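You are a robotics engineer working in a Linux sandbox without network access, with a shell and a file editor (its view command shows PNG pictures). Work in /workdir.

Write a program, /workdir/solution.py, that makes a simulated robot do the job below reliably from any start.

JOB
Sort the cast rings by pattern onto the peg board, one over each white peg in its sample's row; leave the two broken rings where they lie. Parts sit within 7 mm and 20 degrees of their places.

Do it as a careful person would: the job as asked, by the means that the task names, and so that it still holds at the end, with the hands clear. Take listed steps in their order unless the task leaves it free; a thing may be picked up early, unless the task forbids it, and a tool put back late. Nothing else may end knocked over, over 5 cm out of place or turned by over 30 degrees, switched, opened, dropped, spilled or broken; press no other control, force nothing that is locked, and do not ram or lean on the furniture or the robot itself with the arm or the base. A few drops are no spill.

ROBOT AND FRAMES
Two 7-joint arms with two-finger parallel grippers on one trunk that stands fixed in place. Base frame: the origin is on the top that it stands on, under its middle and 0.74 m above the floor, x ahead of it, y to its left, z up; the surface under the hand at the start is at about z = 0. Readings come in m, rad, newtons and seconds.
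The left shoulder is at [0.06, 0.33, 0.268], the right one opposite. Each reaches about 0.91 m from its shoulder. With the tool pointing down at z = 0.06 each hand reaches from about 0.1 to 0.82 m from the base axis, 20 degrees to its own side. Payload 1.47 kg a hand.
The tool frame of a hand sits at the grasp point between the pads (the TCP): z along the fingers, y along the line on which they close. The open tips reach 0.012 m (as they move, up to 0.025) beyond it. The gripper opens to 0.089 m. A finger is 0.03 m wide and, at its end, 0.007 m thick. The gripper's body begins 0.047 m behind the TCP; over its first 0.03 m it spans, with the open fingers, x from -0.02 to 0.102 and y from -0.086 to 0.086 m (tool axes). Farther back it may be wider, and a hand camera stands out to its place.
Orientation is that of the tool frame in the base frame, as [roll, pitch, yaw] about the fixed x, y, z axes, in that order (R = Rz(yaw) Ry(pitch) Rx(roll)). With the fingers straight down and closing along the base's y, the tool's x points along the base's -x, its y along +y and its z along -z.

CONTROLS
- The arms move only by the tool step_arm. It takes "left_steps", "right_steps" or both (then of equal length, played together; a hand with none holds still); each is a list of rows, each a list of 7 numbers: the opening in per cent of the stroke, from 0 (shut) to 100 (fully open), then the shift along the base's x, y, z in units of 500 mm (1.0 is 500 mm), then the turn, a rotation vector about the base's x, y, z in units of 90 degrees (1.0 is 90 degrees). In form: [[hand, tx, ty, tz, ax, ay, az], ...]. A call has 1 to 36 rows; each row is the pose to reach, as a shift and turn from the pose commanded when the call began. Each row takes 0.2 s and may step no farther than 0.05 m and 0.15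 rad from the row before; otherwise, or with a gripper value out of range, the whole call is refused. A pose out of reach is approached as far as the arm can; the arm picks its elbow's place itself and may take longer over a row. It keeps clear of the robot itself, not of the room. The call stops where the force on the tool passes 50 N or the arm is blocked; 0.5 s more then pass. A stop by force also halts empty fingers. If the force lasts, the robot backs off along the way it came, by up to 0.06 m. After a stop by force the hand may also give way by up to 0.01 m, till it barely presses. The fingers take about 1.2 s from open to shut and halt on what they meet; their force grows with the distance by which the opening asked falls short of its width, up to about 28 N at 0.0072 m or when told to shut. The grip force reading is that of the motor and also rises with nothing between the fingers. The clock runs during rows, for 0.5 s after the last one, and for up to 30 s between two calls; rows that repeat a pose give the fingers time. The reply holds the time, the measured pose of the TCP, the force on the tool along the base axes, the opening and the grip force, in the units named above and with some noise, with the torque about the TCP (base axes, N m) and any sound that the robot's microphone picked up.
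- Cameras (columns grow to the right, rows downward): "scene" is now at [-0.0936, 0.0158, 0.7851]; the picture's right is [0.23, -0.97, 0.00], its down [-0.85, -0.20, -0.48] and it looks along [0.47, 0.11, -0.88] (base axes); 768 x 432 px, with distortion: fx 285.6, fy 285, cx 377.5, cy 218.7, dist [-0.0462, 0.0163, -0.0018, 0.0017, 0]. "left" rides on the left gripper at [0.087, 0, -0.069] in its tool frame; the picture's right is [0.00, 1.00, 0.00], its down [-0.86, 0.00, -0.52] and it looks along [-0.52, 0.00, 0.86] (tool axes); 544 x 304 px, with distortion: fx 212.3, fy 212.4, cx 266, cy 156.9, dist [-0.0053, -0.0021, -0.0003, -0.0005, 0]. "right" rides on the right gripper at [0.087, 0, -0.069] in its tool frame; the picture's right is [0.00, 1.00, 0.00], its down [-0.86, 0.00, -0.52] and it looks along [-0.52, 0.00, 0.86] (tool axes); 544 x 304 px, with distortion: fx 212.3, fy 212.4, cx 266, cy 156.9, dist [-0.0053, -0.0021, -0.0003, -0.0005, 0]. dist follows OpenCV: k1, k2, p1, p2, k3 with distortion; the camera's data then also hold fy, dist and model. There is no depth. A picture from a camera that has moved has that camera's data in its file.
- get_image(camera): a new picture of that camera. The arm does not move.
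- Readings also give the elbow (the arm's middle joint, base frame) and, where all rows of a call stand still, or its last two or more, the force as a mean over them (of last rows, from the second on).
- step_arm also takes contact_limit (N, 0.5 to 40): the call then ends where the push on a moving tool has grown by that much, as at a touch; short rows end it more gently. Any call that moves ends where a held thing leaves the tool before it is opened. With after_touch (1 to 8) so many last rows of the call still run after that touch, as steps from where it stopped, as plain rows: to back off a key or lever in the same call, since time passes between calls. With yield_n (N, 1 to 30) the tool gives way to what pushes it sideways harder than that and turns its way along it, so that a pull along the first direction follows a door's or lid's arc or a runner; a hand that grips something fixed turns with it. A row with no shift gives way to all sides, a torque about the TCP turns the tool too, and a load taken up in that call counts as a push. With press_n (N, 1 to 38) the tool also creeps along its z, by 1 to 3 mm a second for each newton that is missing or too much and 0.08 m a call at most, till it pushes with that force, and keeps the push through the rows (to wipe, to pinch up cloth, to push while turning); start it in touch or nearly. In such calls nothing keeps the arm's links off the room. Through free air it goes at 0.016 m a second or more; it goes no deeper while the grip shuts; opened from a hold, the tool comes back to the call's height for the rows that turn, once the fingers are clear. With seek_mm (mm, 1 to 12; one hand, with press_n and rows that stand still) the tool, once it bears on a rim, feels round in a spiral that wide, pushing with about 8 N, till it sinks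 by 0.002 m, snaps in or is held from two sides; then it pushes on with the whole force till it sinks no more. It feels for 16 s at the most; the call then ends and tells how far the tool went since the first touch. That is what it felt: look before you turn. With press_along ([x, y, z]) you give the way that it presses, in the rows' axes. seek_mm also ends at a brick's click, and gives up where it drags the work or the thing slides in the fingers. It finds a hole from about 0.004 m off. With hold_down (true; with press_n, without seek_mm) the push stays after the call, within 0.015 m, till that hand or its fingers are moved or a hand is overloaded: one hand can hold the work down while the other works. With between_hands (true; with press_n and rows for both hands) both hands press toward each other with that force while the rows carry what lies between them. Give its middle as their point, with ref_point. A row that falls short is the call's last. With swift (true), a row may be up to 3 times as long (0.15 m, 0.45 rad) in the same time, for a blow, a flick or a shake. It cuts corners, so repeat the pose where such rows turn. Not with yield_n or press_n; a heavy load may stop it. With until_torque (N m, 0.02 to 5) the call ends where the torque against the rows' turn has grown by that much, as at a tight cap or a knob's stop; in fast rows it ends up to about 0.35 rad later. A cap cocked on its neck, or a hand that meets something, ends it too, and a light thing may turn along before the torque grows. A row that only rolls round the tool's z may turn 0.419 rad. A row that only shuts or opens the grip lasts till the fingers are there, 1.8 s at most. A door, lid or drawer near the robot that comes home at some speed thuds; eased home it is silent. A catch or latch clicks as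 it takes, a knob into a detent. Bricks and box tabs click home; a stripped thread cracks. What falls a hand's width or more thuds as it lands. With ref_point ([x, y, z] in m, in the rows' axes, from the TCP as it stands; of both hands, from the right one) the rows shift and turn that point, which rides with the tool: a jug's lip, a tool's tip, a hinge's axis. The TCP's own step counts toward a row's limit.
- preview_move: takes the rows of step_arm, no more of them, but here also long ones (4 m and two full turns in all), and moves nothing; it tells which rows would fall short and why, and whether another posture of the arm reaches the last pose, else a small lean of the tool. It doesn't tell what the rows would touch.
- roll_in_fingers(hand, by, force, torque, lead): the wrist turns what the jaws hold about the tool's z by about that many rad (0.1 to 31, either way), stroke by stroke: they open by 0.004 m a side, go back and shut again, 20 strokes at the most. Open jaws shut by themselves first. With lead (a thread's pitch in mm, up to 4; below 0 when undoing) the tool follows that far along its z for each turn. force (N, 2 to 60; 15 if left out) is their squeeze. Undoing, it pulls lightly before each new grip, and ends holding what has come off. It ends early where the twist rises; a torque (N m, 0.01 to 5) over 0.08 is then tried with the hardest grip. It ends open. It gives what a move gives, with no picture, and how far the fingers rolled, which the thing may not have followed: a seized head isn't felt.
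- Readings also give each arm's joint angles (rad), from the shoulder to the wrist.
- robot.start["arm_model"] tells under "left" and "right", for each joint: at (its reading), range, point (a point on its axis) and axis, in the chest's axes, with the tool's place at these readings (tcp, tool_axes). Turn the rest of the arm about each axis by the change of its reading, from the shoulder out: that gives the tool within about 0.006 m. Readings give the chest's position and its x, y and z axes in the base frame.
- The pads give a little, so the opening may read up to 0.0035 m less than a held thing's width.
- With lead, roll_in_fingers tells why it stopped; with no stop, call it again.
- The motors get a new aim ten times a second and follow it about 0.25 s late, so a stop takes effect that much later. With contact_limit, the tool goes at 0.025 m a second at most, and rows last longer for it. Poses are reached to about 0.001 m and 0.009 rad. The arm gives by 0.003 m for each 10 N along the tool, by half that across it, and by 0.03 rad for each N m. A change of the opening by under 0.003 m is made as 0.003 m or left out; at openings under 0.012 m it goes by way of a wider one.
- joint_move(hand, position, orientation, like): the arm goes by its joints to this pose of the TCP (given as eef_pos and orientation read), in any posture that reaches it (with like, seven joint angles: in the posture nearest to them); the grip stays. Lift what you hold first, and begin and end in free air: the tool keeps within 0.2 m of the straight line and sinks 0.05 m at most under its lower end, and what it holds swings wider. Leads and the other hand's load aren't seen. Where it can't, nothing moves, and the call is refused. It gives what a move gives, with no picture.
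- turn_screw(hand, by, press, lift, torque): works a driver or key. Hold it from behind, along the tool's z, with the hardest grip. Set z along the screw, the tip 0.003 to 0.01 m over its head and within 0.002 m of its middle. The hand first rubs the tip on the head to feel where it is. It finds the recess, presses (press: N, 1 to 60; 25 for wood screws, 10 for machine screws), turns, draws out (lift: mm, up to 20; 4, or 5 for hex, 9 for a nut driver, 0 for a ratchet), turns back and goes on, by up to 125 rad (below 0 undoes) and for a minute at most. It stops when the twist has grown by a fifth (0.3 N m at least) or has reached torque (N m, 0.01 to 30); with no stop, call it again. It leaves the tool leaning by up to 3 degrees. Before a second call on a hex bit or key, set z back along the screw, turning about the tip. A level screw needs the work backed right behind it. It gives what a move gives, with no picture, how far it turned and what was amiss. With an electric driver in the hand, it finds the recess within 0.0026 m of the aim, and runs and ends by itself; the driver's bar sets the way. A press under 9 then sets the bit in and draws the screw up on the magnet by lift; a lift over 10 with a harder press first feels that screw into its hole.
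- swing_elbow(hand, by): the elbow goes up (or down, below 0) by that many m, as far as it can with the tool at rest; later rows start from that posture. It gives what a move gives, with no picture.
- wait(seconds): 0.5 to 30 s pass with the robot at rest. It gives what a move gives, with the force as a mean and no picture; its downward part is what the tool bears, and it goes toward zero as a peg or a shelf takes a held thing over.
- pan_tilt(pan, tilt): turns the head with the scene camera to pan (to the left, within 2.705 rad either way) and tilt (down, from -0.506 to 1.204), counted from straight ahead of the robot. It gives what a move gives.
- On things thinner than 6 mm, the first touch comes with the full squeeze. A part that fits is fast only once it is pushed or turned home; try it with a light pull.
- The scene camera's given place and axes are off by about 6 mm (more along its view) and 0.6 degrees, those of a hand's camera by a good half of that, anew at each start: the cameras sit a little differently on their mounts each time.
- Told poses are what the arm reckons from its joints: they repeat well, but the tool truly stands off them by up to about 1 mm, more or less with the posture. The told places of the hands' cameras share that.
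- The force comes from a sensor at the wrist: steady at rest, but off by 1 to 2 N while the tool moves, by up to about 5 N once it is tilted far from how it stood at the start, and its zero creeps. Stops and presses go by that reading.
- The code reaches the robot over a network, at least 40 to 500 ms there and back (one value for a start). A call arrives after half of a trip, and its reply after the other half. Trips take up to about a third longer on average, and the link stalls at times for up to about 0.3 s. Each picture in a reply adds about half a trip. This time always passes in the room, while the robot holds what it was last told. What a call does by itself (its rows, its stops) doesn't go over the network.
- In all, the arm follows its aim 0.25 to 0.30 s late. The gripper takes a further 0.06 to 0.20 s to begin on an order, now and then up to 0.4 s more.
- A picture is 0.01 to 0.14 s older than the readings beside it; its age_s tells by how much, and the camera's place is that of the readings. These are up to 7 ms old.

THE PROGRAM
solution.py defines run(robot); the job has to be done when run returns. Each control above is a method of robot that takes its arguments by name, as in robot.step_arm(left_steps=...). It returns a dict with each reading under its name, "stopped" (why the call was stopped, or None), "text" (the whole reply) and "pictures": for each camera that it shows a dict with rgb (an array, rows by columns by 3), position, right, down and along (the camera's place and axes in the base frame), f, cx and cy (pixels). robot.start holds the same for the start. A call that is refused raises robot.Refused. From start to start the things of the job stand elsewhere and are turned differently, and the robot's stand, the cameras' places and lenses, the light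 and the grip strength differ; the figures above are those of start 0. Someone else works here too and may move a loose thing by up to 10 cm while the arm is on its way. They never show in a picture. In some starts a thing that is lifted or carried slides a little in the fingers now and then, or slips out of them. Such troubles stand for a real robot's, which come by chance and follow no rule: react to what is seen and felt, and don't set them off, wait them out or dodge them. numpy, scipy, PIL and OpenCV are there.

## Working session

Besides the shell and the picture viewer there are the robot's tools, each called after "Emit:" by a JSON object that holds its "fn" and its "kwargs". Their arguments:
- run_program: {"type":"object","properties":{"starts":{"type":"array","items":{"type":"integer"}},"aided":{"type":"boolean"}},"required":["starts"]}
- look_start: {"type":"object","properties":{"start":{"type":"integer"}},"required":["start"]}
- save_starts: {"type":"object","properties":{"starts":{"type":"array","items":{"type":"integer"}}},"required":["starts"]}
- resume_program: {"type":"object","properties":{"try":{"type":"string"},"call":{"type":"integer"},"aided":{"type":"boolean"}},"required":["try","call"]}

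Start 0 reads:
t: 0.0
left_eef_pos: [0.473, 0.2653, 0.2386]
left_orientation: [-3.142, 0.0, 3.141]
left_wrist_force: [0.0, 0.0, 0.0]
left_torque: [0.0, 0.0, 0.0]
left_grip_width: 0.0887
left_grasp_force: 0.1
left_joint angles: [1.147, -0.3, -0.908, 2.194, -0.26, 1.148, -2.772]
left_elbow: [0.0749, 0.3981, 0.5568]
right_eef_pos: [0.3837, -0.0782, 0.3202]
right_orientation: [-3.142, 0.0, 3.14]
right_wrist_force: [0.0, 0.0, 0.0]
right_torque: [0.0, 0.0, 0.0]
right_grip_width: 0.0887
right_grasp_force: 0.1
right_joint angles: [0.744, -0.234, -0.073, 2.021, -0.017, 1.353, -2.464]
right_elbow: [0.0499, -0.344, 0.5652]
chest position: [-0.0, -0.0, 0.2679]
chest axes: [[1.0, -0.0002, 0.0], [0.0002, 1.0, 0.0], [0.0, 0.0, 1.0]]
head pan, tilt: [0.234, 1.066]
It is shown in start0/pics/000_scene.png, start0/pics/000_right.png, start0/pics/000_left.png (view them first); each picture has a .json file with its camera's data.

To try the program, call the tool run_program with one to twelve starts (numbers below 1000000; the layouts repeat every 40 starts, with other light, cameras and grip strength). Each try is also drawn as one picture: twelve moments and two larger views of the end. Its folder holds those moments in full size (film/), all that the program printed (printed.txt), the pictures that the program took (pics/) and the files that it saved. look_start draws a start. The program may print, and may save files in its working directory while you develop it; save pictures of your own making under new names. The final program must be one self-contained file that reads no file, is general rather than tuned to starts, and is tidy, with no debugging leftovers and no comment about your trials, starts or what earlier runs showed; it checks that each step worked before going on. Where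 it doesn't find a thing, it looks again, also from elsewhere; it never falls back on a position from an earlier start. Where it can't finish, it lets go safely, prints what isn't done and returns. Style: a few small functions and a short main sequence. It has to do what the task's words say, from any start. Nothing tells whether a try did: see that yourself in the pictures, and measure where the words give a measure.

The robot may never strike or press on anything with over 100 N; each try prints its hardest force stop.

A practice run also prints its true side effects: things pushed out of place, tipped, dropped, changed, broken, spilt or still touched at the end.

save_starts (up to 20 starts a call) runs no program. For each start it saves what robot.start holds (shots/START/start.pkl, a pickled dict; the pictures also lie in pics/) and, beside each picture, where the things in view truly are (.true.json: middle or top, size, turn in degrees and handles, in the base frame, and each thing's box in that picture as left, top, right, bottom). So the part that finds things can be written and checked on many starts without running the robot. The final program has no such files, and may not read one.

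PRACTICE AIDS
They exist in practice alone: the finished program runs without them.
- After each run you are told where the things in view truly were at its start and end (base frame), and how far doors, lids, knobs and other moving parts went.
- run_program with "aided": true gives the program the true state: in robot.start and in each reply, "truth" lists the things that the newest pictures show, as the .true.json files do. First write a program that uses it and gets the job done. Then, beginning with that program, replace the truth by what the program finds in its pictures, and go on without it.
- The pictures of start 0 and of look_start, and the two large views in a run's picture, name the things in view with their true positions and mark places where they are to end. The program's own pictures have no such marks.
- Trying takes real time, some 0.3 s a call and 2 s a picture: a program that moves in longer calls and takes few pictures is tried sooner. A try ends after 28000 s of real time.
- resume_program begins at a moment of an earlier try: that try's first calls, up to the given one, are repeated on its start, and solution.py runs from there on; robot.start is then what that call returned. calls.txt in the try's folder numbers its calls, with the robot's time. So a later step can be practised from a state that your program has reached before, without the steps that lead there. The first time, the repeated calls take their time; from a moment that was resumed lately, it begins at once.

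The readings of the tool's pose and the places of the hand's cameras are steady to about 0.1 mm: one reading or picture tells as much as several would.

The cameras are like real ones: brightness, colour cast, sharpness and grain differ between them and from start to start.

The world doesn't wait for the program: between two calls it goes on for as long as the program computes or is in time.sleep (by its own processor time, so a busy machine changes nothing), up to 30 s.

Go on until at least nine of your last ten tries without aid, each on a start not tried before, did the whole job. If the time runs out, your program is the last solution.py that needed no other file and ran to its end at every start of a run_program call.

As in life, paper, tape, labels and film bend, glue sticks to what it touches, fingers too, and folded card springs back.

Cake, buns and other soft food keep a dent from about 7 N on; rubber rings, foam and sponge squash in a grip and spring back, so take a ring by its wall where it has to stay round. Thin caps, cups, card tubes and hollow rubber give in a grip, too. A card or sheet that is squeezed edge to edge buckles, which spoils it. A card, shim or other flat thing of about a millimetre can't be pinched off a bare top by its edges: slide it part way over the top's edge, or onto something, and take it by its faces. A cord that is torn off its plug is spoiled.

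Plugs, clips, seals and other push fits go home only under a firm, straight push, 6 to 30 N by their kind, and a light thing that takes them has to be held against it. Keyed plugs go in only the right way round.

```bash
cd /workdir; ls -laR . | head -50; cat start0/pics/*.json
```

```text
.:
total 16
drwxr-xr-x  4 agent agent 4096 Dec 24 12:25 .
drwxr-xr-x 22 root  root  4096 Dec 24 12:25 ..
drwxr-xr-x  2 agent agent 4096 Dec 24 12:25 pics
drwxr-xr-x  3 agent agent 4096 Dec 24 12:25 start0

./pics:
total 8
drwxr-xr-x 2 agent agent 4096 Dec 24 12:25 .
drwxr-xr-x 4 agent agent 4096 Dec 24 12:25 ..

./start0:
total 12
drwxr-xr-x 3 agent agent 4096 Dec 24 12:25 .
drwxr-xr-x 4 agent agent 4096 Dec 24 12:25 ..
drwxr-xr-x 2 agent agent 4096 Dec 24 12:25 pics

./start0/pics:
total 932
drwxr-xr-x 2 agent agent   4096 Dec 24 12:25 .
drwxr-xr-x 3 agent agent   4096 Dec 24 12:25 ..
-rw-r--r-- 1 agent agent    275 Jan  1  1970 000_left.json
-rw-r--r-- 1 agent agent 235583 Jan  1  1970 000_left.png
-rw-r--r-- 1 agent agent    279 Jan  1  1970 000_right.json
-rw-r--r-- 1 agent agent 250868 Jan  1  1970 000_right.png
-rw-r--r-- 1 agent agent    278 Jan  1  1970 000_scene.json
-rw-r--r-- 1 agent agent 441664 Jan  1  1970 000_scene.png
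{"position": [0.386, 0.2662, 0.308], "right": [0.001, 1.0, -0.0006], "down": [0.8555, -0.0006, 0.5178], "along": [0.5178, -0.0011, -0.8555], "f": 212.3, "cx": 266.0, "cy": 156.9, "fy": 212.4, "dist": [-0.0053, -0.0021, -0.0003, -0.0005, 0], "model": "radial", "age_s": 0.049}{"position": [0.2968, -0.0784, 0.3889], "right": [0.0016, 1.0, -0.0011], "down": [0.8559, -0.0008, 0.5172], "along": [0.5172, -0.0017, -0.8559], "f": 212.3, "cx": 266.0, "cy": 156.9, "fy": 212.4, "dist": [-0.0053, -0.0021, -0.0003, -0.0005, 0], "model": "radial", "age_s": 0.041}{"position": [-0.0936, 0.0158, 0.7851], "right": [0.2316, -0.9728, 0.0], "down": [-0.8519, -0.2028, -0.4828], "along": [0.4697, 0.1118, -0.8757], "f": 285.6, "cx": 377.5, "cy": 218.7, "fy": 285.0, "dist": [-0.0462, 0.0163, -0.0018, 0.0017, 0], "model": "radial", "age_s": 0.028}
```

View /workdir/start0/pics/000_scene.png

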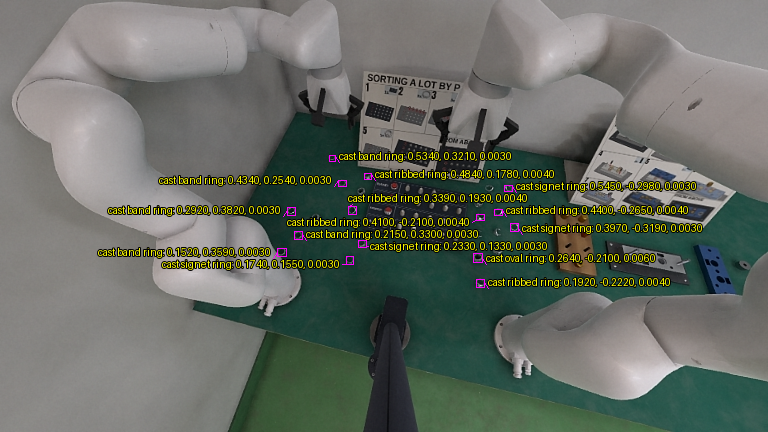

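View /workdir/start0/pics/000_right.png

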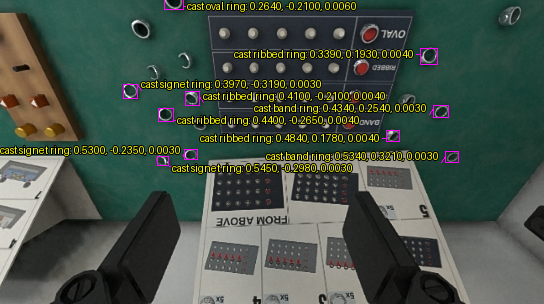

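View /workdir/start0/pics/000_left.png

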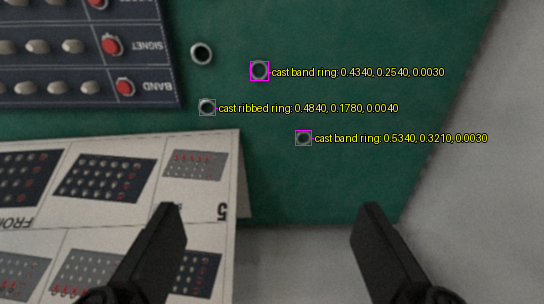

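Emit:
{"fn": "save_starts", "kwargs": {"starts": [0,1,2,3,4,5,6,7,8,9,10,11,12,13,14,15,16,17,18,19]}}

```text
shots/0: start.pkl, pics/000_scene.true.json, pics/000_right.true.json, pics/000_left.true.json
shots/1: start.pkl, pics/000_scene.true.json, pics/000_right.true.json, pics/000_left.true.json
shots/2: start.pkl, pics/000_scene.true.json, pics/000_right.true.json, pics/000_left.true.json
shots/3: start.pkl, pics/000_scene.true.json, pics/000_right.true.json, pics/000_left.true.json
shots/4: start.pkl, pics/000_scene.true.json, pics/000_right.true.json, pics/000_left.true.json
shots/5: start.pkl, pics/000_scene.true.json, pics/000_right.true.json, pics/000_left.true.json
shots/6: start.pkl, pics/000_scene.true.json, pics/000_right.true.json, pics/000_left.true.json
shots/7: start.pkl, pics/000_scene.true.json, pics/000_right.true.json, pics/000_left.true.json
shots/8: start.pkl, pics/000_scene.true.json, pics/000_right.true.json, pics/000_left.true.json
shots/9: start.pkl, pics/000_scene.true.json, pics/000_right.true.json, pics/000_left.true.json
shots/10: start.pkl, pics/000_scene.true.json, pics/000_right.true.json, pics/000_left.true.json
shots/11: start.pkl, pics/000_scene.true.json, pics/000_right.true.json, pics/000_left.true.json
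shots/12: start.pkl, pics/000_scene.true.json, pics/000_right.true.json, pics/000_left.true.json
shots/13: start.pkl, pics/000_scene.true.json, pics/000_right.true.json, pics/000_left.true.json
shots/14: start.pkl, pics/000_scene.true.json, pics/000_right.true.json, pics/000_left.true.json
shots/15: start.pkl, pics/000_scene.true.json, pics/000_right.true.json, pics/000_left.true.json
shots/16: start.pkl, pics/000_scene.true.json, pics/000_right.true.json, pics/000_left.true.json
shots/17: start.pkl, pics/000_scene.true.json, pics/000_right.true.json, pics/000_left.true.json
shots/18: start.pkl, pics/000_scene.true.json, pics/000_right.true.json, pics/000_left.true.json
shots/19: start.pkl, pics/000_scene.true.json, pics/000_right.true.json, pics/000_left.true.json
```

Emit:
{"fn": "look_start", "kwargs": {"start": 1}}

```text
t: 0.0
left_eef_pos: [0.4069, 0.2206, 0.2772]
left_orientation: [-3.141, 0.0, -3.141]
left_wrist_force: [0.0, 0.0, 0.0]
left_torque: [0.0, 0.0, 0.0]
left_grip_width: 0.0887
left_grasp_force: 0.0
left_joint angles: [0.852, -0.436, -0.461, 2.274, -0.199, 1.271, -2.653]
left_elbow: [0.0239, 0.4071, 0.553]
right_eef_pos: [0.4554, -0.0825, 0.247]
right_orientation: [3.141, 0.0, 3.142]
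right_wrist_force: [0.0, 0.0, 0.0]
right_torque: [0.0, 0.0, 0.0]
right_grip_width: 0.0887
right_grasp_force: 0.0
right_joint angles: [0.489, -0.023, 0.07, 2.011, 0.002, 1.152, -2.583]
right_elbow: [0.0991, -0.305, 0.5618]
chest position: [-0.0001, 0.0001, 0.268]
chest axes: [[1.0, -0.0002, 0.0], [0.0002, 1.0, 0.0], [0.0, 0.0, 1.0]]
head pan, tilt: [0.054, 1.035]
pictures: runs/002_start1/pics/000_scene.png, runs/002_start1/pics/000_right.png, runs/002_start1/pics/000_left.png
```

```bash
cd /workdir; ls -R shots/0 runs; cat shots/0/pics/000_scene.true.json; echo; cat shots/0/pics/000_right.true.json; nproc; free -g; python3 -c "
import sys, cv2, scipy, numpy; print(sys.version, cv2.__version__, scipy.__version__, numpy.__version__)"; pip list 2>/dev/null
```

```text
runs:
002_start1

runs/002_start1:
pics

runs/002_start1/pics:
000_left.json
000_left.png
000_right.json
000_right.png
000_scene.json
000_scene.png

shots/0:
pics
start.pkl

shots/0/pics:
000_left.json
000_left.png
000_left.true.json
000_right.json
000_right.png
000_right.true.json
000_scene.json
000_scene.png
000_scene.true.json
{"time_s": 0.0, "things": [{"name": "cast band ring", "centre": [0.292, 0.382, 0.003], "size": [0.023, 0.023, 0.006], "yaw": -49.0, "tilt": 1, "foot_top_z": [0.0, 0.006], "box": [287, 207, 295, 215]}, {"name": "cast band ring", "centre": [0.152, 0.359, 0.003], "size": [0.023, 0.023, 0.006], "yaw": -86.0, "tilt": 1, "foot_top_z": [0.0, 0.006], "box": [277, 248, 286, 256]}, {"name": "cast band ring", "centre": [0.215, 0.33, 0.003], "size": [0.023, 0.023, 0.006], "yaw": 28.0, "tilt": 1, "foot_top_z": [0.0, 0.006], "box": [294, 231, 302, 239]}, {"name": "cast band ring", "centre": [0.434, 0.254, 0.003], "size": [0.023, 0.023, 0.006], "yaw": -1.0, "tilt": 1, "foot_top_z": [0.0, 0.006],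 "box": [338, 180, 346, 186]}, {"name": "cast band ring", "centre": [0.534, 0.321, 0.003], "size": [0.023, 0.023, 0.006], "yaw": -108.0, "tilt": 1, "foot_top_z": [0.0, 0.006], "box": [329, 155, 335, 161]}, {"name": "cast signet ring", "centre": [0.174, 0.155, 0.003], "size": [0.026, 0.022, 0.01], "yaw": 176.0, "tilt": 8, "foot_top_z": [-0.004, 0.01], "box": [346, 256, 353, 264]}, {"name": "cast signet ring", "centre": [0.545, -0.298, 0.003], "size": [0.026, 0.022, 0.01], "yaw": 77.0, "tilt": 8, "foot_top_z": [-0.004, 0.01], "box": [504, 185, 512, 191]}, {"name": "cast signet ring", "centre": [0.397, -0.319, 0.003], "size": [0.026, 0.022, 0.01], "yaw": -20.0, "tilt": 8, "foot_top_z": [-0.004, 0.01], "box": [510, 223, 518, 231]}, {"name": "cast signet ring", "centre": [0.53, -0.235, 0.003], "size": [0.026, 0.022, 0.01], "yaw": -71.0, "tilt": 8, "foot_top_z": [-0.004, 0.01]}, {"name": "cast signet ring", "centre": [0.233, 0.133, 0.003], "size": [0.026, 0.022, 0.01], "yaw": -127.0, "tilt": 8, "foot_top_z": [-0.004, 0.01], "box": [358, 240, 366, 247]}, {"name": "cast ribbed ring", "centre": [0.339, 0.193, 0.004], "size": [0.023, 0.022, 0.012], "yaw": -3.0, "tilt": 10, "foot_top_z": [-0.004, 0.012], "box": [348, 206, 356, 214]}, {"name": "cast ribbed ring", "centre": [0.41, -0.21, 0.004], "size": [0.023, 0.022, 0.012], "yaw": 139.0, "tilt": 10, "foot_top_z": [-0.004, 0.012], "box": [476, 214, 484, 220]}, {"name": "cast ribbed ring", "centre": [0.484, 0.178, 0.004], "size": [0.023, 0.022, 0.012], "yaw": -123.0, "tilt": 10, "foot_top_z": [-0.004, 0.012], "box": [364, 173, 371, 179]}, {"name": "cast ribbed ring", "centre": [0.192, -0.222, 0.004], "size": [0.023, 0.022, 0.012], "yaw": 167.0, "tilt": 10, "foot_top_z": [-0.004, 0.012], "box": [476, 279, 484, 287]}, {"name": "cast ribbed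 ring", "centre": [0.44, -0.265, 0.004], "size": [0.023, 0.022, 0.012], "yaw": -50.0, "tilt": 10, "foot_top_z": [-0.004, 0.012], "box": [494, 209, 502, 215]}, {"name": "cast oval ring", "centre": [0.264, -0.21, 0.006], "size": [0.025, 0.024, 0.016], "yaw": -136.0, "tilt": 10, "foot_top_z": [-0.004, 0.017], "box": [473, 253, 482, 262]}]}
{"time_s": 0.0, "things": [{"name": "cast band ring", "centre": [0.292, 0.382, 0.003], "size": [0.023, 0.023, 0.006], "yaw": -49.0, "tilt": 1, "foot_top_z": [0.0, 0.006]}, {"name": "cast band ring", "centre": [0.152, 0.359, 0.003], "size": [0.023, 0.023, 0.006], "yaw": -86.0, "tilt": 1, "foot_top_z": [0.0, 0.006]}, {"name": "cast band ring", "centre": [0.215, 0.33, 0.003], "size": [0.023, 0.023, 0.006], "yaw": 28.0, "tilt": 1, "foot_top_z": [0.0, 0.006]}, {"name": "cast band ring", "centre": [0.434, 0.254, 0.003], "size": [0.023, 0.023, 0.006], "yaw": -1.0, "tilt": 1, "foot_top_z": [0.0, 0.006], "box": [433, 105, 448, 117]}, {"name": "cast band ring", "centre": [0.534, 0.321, 0.003], "size": [0.023, 0.023, 0.006], "yaw": -108.0, "tilt": 1, "foot_top_z": [0.0, 0.006], "box": [445, 151, 458, 162]}, {"name": "cast signet ring", "centre": [0.174, 0.155, 0.003], "size": [0.026, 0.022, 0.01], "yaw": 176.0, "tilt": 8, "foot_top_z": [-0.004, 0.01]}, {"name": "cast signet ring", "centre": [0.545, -0.298, 0.003], "size": [0.026, 0.022, 0.01], "yaw": 77.0, "tilt": 8, "foot_top_z": [-0.004, 0.01], "box": [157, 156, 168, 165]}, {"name": "cast signet ring", "centre": [0.397, -0.319, 0.003], "size": [0.026, 0.022, 0.01], "yaw": -20.0, "tilt": 8, "foot_top_z": [-0.004, 0.01], "box": [123, 84, 137, 98]}, {"name": "cast signet ring", "centre": [0.53, -0.235, 0.003], "size": [0.026, 0.022, 0.01], "yaw": -71.0, "tilt": 8, "foot_top_z": [-0.004, 0.01], "box":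 [184, 149, 197, 159]}, {"name": "cast signet ring", "centre": [0.233, 0.133, 0.003], "size": [0.026, 0.022, 0.01], "yaw": -127.0, "tilt": 8, "foot_top_z": [-0.004, 0.01]}, {"name": "cast ribbed ring", "centre": [0.339, 0.193, 0.004], "size": [0.023, 0.022, 0.012], "yaw": -3.0, "tilt": 10, "foot_top_z": [-0.004, 0.012], "box": [420, 48, 437, 64]}, {"name": "cast ribbed ring", "centre": [0.41, -0.21, 0.004], "size": [0.023, 0.022, 0.012], "yaw": 139.0, "tilt": 10, "foot_top_z": [-0.004, 0.012], "box": [185, 91, 199, 105]}, {"name": "cast ribbed ring", "centre": [0.484, 0.178, 0.004], "size": [0.023, 0.022, 0.012], "yaw": -123.0, "tilt": 10, "foot_top_z": [-0.004, 0.012], "box": [386, 130, 399, 141]}, {"name": "cast ribbed ring", "centre": [0.192, -0.222, 0.004], "size": [0.023, 0.022, 0.012], "yaw": 167.0, "tilt": 10, "foot_top_z": [-0.004, 0.012]}, {"name": "cast ribbed ring", "centre": [0.44, -0.265, 0.004], "size": [0.023, 0.022, 0.012], "yaw": -50.0, "tilt": 10, "foot_top_z": [-0.004, 0.012], "box": [158, 108, 173, 121]}, {"name": "cast oval ring", "centre": [0.264, -0.21, 0.006], "size": [0.025, 0.024, 0.016], "yaw": -136.0, "tilt": 10, "foot_top_z": [-0.004, 0.017], "box": [164, -4, 183, 9]}]}2
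               total        used        free      shared  buff/cache   available
Mem:               3           0           3           0           0           3
Swap:              0           0           0
3.13.15 (main, Aug  5 2026, 12:25:43) [GCC 15.3.0] 4.12.0 1.16.1 2.3.5
```

View /workdir/runs/002_start1/pics/000_scene.png

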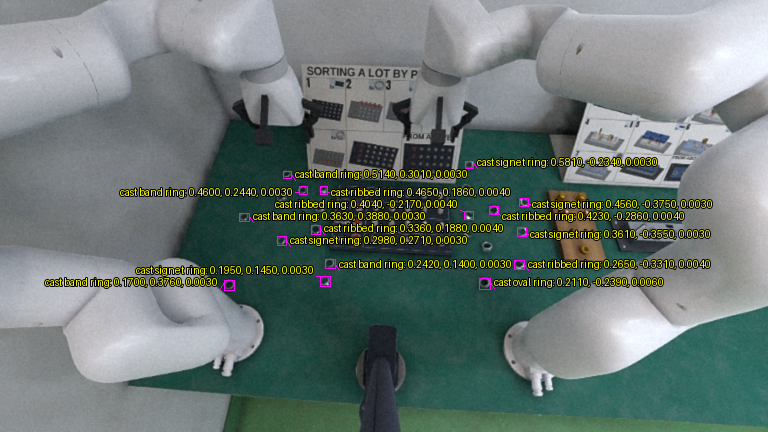

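```bash
cd /workdir; mkdir -p dev; cat > dev/a.py <<'E'
import pickle, cv2, json, numpy as np
s=pickle.load(open('shots/0/start.pkl','rb'))
for k,v in s.items():
    if k=='pictures':
        for c,p in v.items(): print(c,{a:(b.shape if a=='rgb' else b) for a,b in p.items()})
    else: print(k,repr(v)[:1800])
for i in range(20):
    t=json.load(open(f'shots/{i}/pics/000_scene.true.json'))['things']
    from collections import Counter
    print(i,Counter(x['name'] for x in t))
im=cv2.imread('shots/0/pics/000_scene.png')
cv2.imwrite('dev/v1.png',cv2.resize(im,None,fx=2,fy=2,interpolation=cv2.INTER_CUBIC))
im=cv2.imread('shots/0/pics/000_right.png')
cv2.imwrite('dev/v2.png',cv2.resize(im[::-1,::-1],None,fx=3,fy=3,interpolation=cv2.INTER_CUBIC))
E
python3 dev/a.py
```

```text
stopped None
text 't: 0.0\nleft_eef_pos: [0.473, 0.2653, 0.2386]\nleft_orientation: [-3.142, 0.0, 3.141]\nleft_wrist_force: [0.0, 0.0, 0.0]\nleft_torque: [0.0, 0.0, 0.0]\nleft_grip_width: 0.0887\nleft_grasp_force: 0.1\nleft_joint angles: [1.147, -0.3, -0.908, 2.194, -0.26, 1.148, -2.772]\nleft_elbow: [0.0749, 0.3981, 0.5568]\nright_eef_pos: [0.3837, -0.0782, 0.3202]\nright_orientation: [-3.142, 0.0, 3.14]\nright_wrist_force: [0.0, 0.0, 0.0]\nright_torque: [0.0, 0.0, 0.0]\nright_grip_width: 0.0887\nright_grasp_force: 0.1\nright_joint angles: [0.744, -0.234, -0.073, 2.021, -0.017, 1.353, -2.464]\nright_elbow: [0.0499, -0.344, 0.5652]\nchest position: [-0.0, -0.0, 0.2679]\nchest axes: [[1.0, -0.0002, 0.0], [0.0002, 1.0, 0.0], [0.0, 0.0, 1.0]]\nhead pan, tilt: [0.234, 1.066]'
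t 0.0
left_eef_pos [0.473, 0.2653, 0.2386]
left_orientation [-3.142, 0.0, 3.141]
left_wrist_force [0.0, 0.0, 0.0]
left_torque [0.0, 0.0, 0.0]
left_grip_width 0.0887
left_grasp_force 0.1
left_joint angles [1.147, -0.3, -0.908, 2.194, -0.26, 1.148, -2.772]
left_elbow [0.0749, 0.3981, 0.5568]
right_eef_pos [0.3837, -0.0782, 0.3202]
right_orientation [-3.142, 0.0, 3.14]
right_wrist_force [0.0, 0.0, 0.0]
right_torque [0.0, 0.0, 0.0]
right_grip_width 0.0887
right_grasp_force 0.1
right_joint angles [0.744, -0.234, -0.073, 2.021, -0.017, 1.353, -2.464]
right_elbow [0.0499, -0.344, 0.5652]
chest position [-0.0, -0.0, 0.2679]
chest axes [[1.0, -0.0002, 0.0], [0.0002, 1.0, 0.0], [0.0, 0.0, 1.0]]
head pan, tilt [0.234, 1.066]
scene {'position': array([-0.0936,  0.0158,  0.7851]), 'right': array([ 0.2316, -0.9728,  0.    ]), 'down': array([-0.8519, -0.2028, -0.4828]), 'along': array([ 0.4697,  0.1118, -0.8757]), 'f': 285.6, 'cx': 377.5, 'cy': 218.7, 'fy': 285.0, 'dist': array([-0.0462,  0.0163, -0.0018,  0.0017,  0.    ]), 'model': 'radial', 'age_s': 0.028, 'rgb': (432, 768, 3)}
right {'position': array([ 0.2968, -0.0784,  0.3889]), 'right': array([ 0.0016,  1.    , -0.0011]), 'down': array([ 8.559e-01, -8.000e-04,  5.172e-01]), 'along': array([ 0.5172, -0.0017, -0.8559]), 'f': 212.3, 'cx': 266.0, 'cy': 156.9, 'fy': 212.4, 'dist': array([-0.0053, -0.0021, -0.0003, -0.0005,  0.    ]), 'model': 'radial', 'age_s': 0.041, 'rgb': (304, 544, 3)}
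left {'position': array([0.386 , 0.2662, 0.308 ]), 'right': array([ 1.e-03,  1.e+00, -6.e-04]), 'down': array([ 8.555e-01, -6.000e-04,  5.178e-01]), 'along': array([ 0.5178, -0.0011, -0.8555]), 'f': 212.3, 'cx': 266.0, 'cy': 156.9, 'fy': 212.4, 'dist': array([-0.0053, -0.0021, -0.0003, -0.0005,  0.    ]), 'model': 'radial', 'age_s': 0.049, 'rgb': (304, 544, 3)}
arm_model {'left': {'at': [1.14668, -0.30055, -0.90809, 2.19458, -0.25918, 1.14808, -2.77246], 'range': [[-3.05433, 3.05433], [-2.02458, 2.05949], [-3.05433, 3.05433], [-0.05236, 3.15905], [-3.05433, 3.05433], [-1.65806, 3.10669], [-3.05433, 3.05433]], 'point': [[0.06, 0.33, 0.0], [0.06, 0.33, 0.0], [0.0243, 0.409, 0.2799], [0.0747, 0.3979, 0.2895], [0.4019, 0.2927, 0.2174], [0.4019, 0.2927, 0.2174], [0.4728, 0.2653, 0.1204]], 'axis': [[0.0, 0.0, -1.0], [0.9114, 0.4116, 0.0], [0.1218, -0.2697, -0.9552], [0.2508, 0.9395, -0.2333], [-0.8507, 0.329, 0.4101], [0.3609, 0.9326, 0.0005], [-0.0004, -0.0004, 1.0]], 'slides': [False, False, False, False, False, False, False], 'tcp': [0.4729, 0.2654, -0.0294], 'tool_axes': [[-1.0, 0.0, -0.0004], [0.0, 1.0, 0.0004], [0.0004, 0.0004, -1.0]]}, 'right': {'at': [0.74386, -0.23422, -0.07313, 2.02196, -0.01728, 1.35333, -2.46423], 'range': [[-3.05433, 3.05433], [-2.02458, 2.05949], [-3.05433, 3.05433], [-0.05236, 3.15905], [-3.05433, 3.05433], [-1.65806, 3.10669], [-3.05433, 3.05433]], 'point': [[0.06, -0.33, 0.0], [0.06, -0.33, 0.0], [0.0099, -0.3761, 0.285], [0.05, -0.3444, 0.2972], [0.3247, -0.1256, 0.299], [0.3247, -0.1256, 0.299], [0.3839, -0.078, 0.202]], 'axis': [[0.0, 0.0, 1.0], [-0.6772, 0.7358, 0.0], [-0.1708, -0.1572, 0.9727], [-0.6231, 0.782, 0.017], [0.7614, 0.6114, -0.2157], [-0.6261, 0.7797, 0.0001], [0.0001, 0.0001, -1.0]], 'slides': [False, False, False, False, False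, False, False], 'tcp': [0.3839, -0.078, 0.0522], 'tool_axes': [[-1.0, 0.0009, -0.0001], [0.0009, 1.0, 0.0001], [0.0001, 0.0001, -1.0]]}}
0 Counter({'cast band ring': 5, 'cast signet ring': 5, 'cast ribbed ring': 5, 'cast oval ring': 1})
1 Counter({'cast band ring': 5, 'cast signet ring': 5, 'cast ribbed ring': 5, 'cast oval ring': 1})
2 Counter({'cast band ring': 5, 'cast signet ring': 5, 'cast ribbed ring': 5, 'cast oval ring': 1})
3 Counter({'cast band ring': 5, 'cast signet ring': 5, 'cast ribbed ring': 5, 'cast oval ring': 1})
4 Counter({'cast signet ring': 5, 'cast ribbed ring': 5, 'cast band ring': 4, 'cast oval ring': 2})
5 Counter({'cast band ring': 5, 'cast signet ring': 5, 'cast ribbed ring': 4, 'cast oval ring': 2})
6 Counter({'cast band ring': 5, 'cast signet ring': 5, 'cast ribbed ring': 4, 'cast oval ring': 2})
7 Counter({'cast band ring': 5, 'cast signet ring': 5, 'cast ribbed ring': 5, 'cast oval ring': 1})
8 Counter({'cast band ring': 5, 'cast signet ring': 5, 'cast ribbed ring': 5, 'cast oval ring': 1})
9 Counter({'cast band ring': 5, 'cast signet ring': 5, 'cast ribbed ring': 5, 'cast oval ring': 1})
10 Counter({'cast band ring': 5, 'cast signet ring': 5, 'cast ribbed ring': 4, 'cast oval ring': 2})
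11 Counter({'cast band ring': 5, 'cast signet ring': 5, 'cast ribbed ring': 5, 'cast oval ring': 1})
12 Counter({'cast band ring': 5, 'cast signet ring': 5, 'cast ribbed ring': 5, 'cast oval ring': 1})
13 Counter({'cast band ring': 5, 'cast signet ring': 5, 'cast ribbed ring': 5, 'cast oval ring': 1})
14 Counter({'cast band ring': 5, 'cast signet ring': 5, 'cast ribbed ring': 5, 'cast oval ring': 1})
15 Counter({'cast band ring': 5, 'cast signet ring': 5, 'cast ribbed ring': 5, 'cast oval ring': 1})
16 Counter({'cast band ring': 5, 'cast signet ring': 5, 'cast ribbed ring': 5, 'cast oval ring': 1})
17 Counter({'cast band ring': 5, 'cast signet ring': 5, 'cast ribbed ring': 5, 'cast oval ring': 1})
18 Counter({'cast band ring': 5, 'cast signet ring': 5, 'cast ribbed ring': 5, 'cast oval ring': 1})
19 Counter({'cast band ring': 5, 'cast signet ring': 5, 'cast ribbed ring': 4, 'cast oval ring': 2})
```

View /workdir/dev/v1.png

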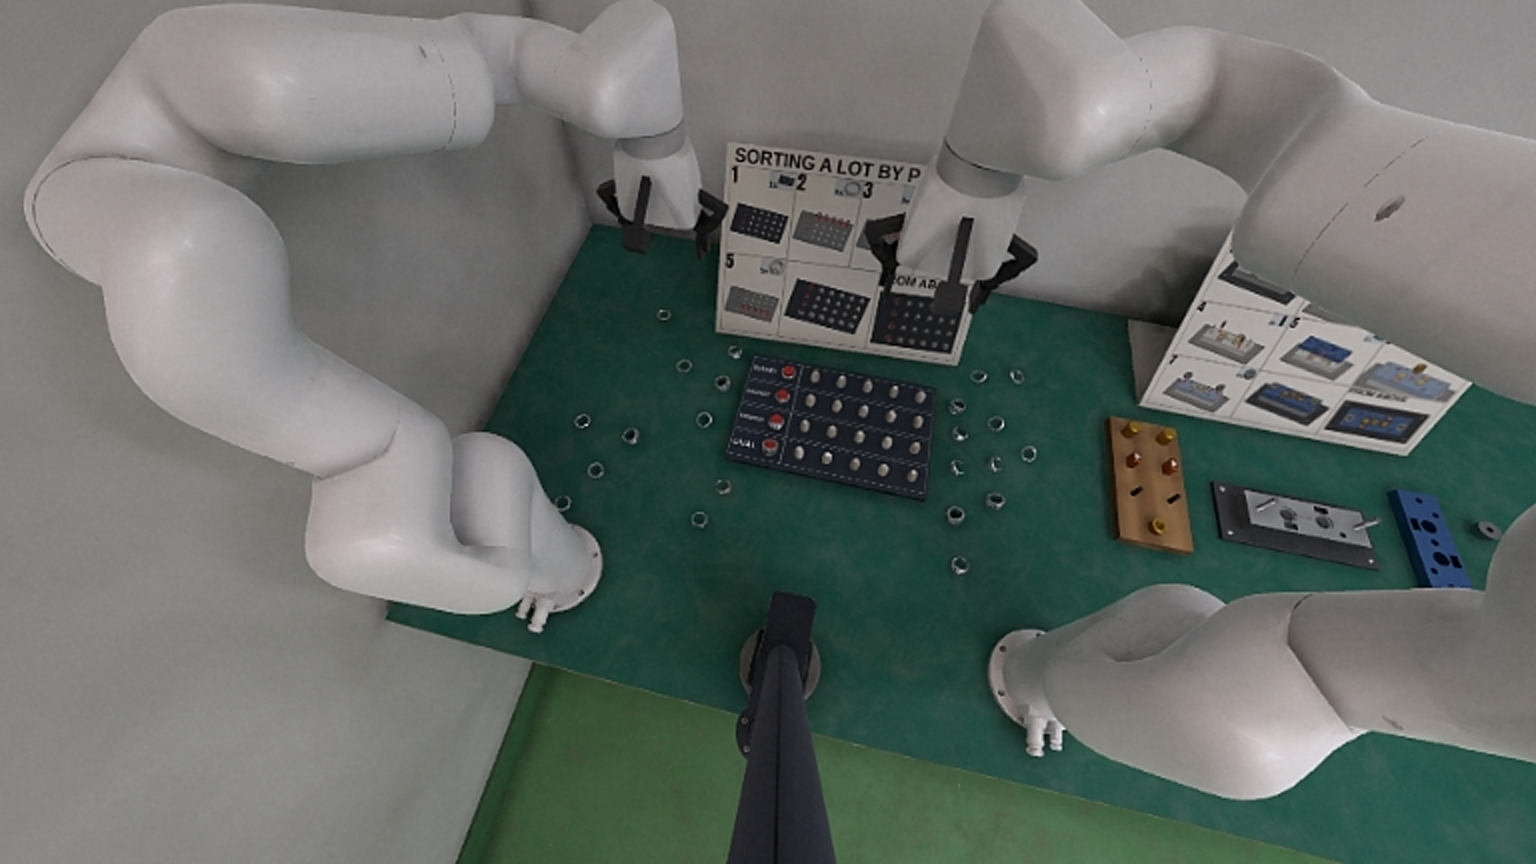

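View /workdir/dev/v2.png

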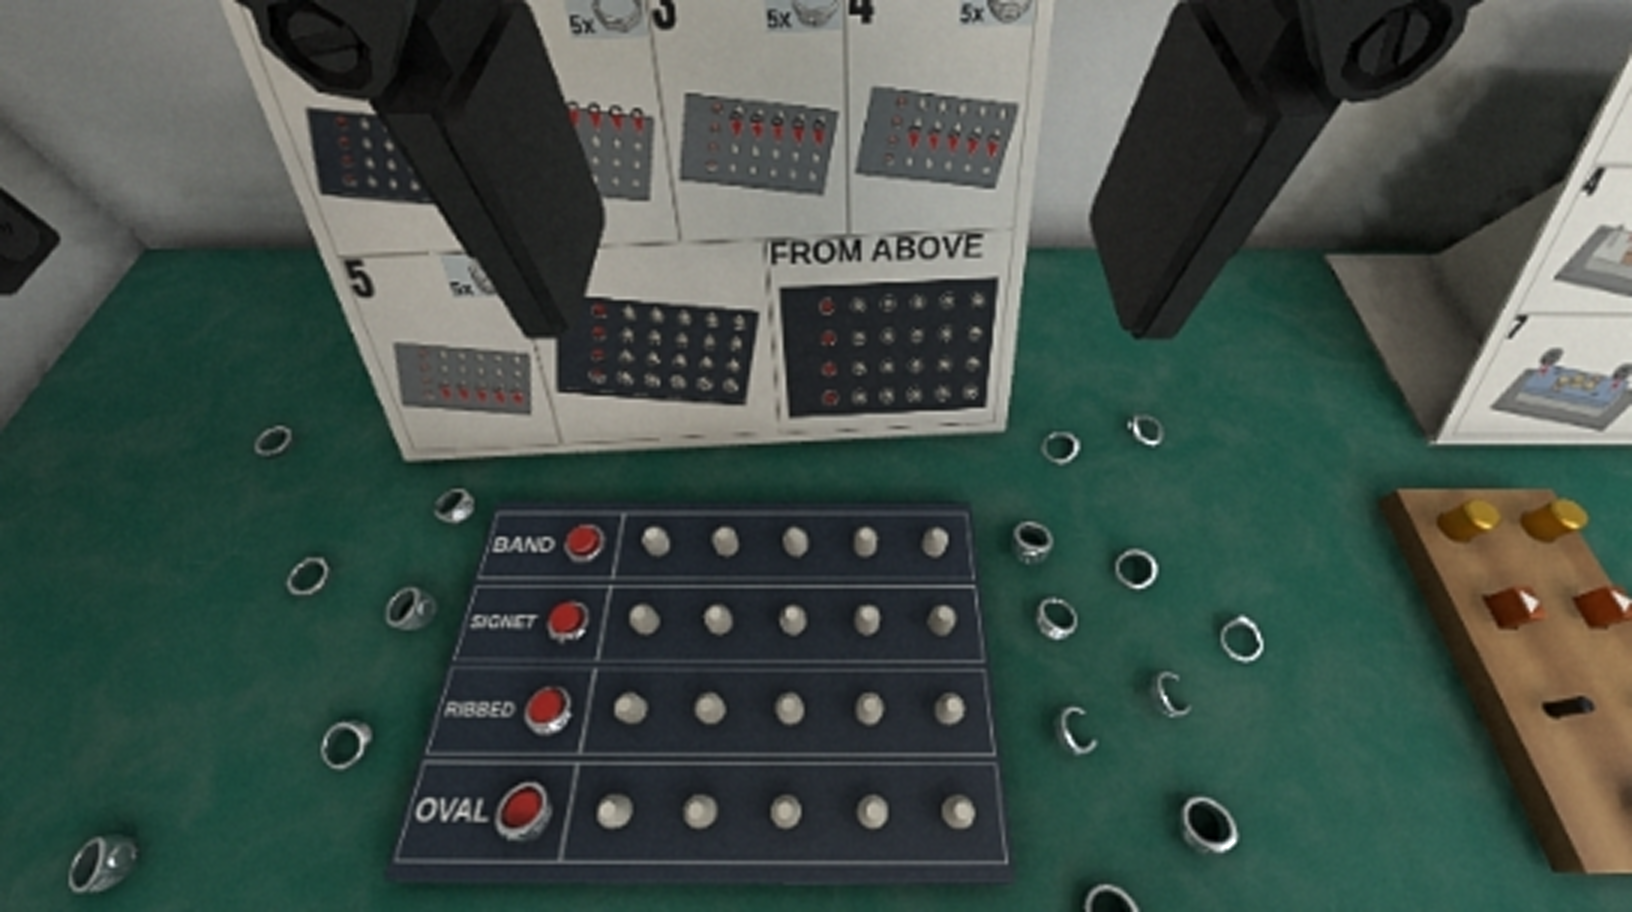

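```bash
cd /workdir; cat > dev/a.py <<'E'
import pickle, cv2, json, numpy as np
for g in range(2):
    ims=[cv2.imread(f'shots/{i}/pics/000_scene.png') for i in range(g*10,g*10+10)]
    ims=[im[30:400,100:700] for im in ims]
    ims+= [ims[0]*0]*2
    cv2.imwrite(f'dev/v{g+1}.png',np.vstack([np.hstack(ims[r*3:r*3+3]) for r in range(4)]))
ims=[cv2.imread(f'shots/{i}/pics/000_right.png')[::-1,::-1] for i in range(1,13)]
cv2.imwrite(f'dev/v3.png',np.vstack([np.hstack(ims[r*3:r*3+3]) for r in range(4)]))
E
python3 dev/a.py
```

```text
(no output)
```

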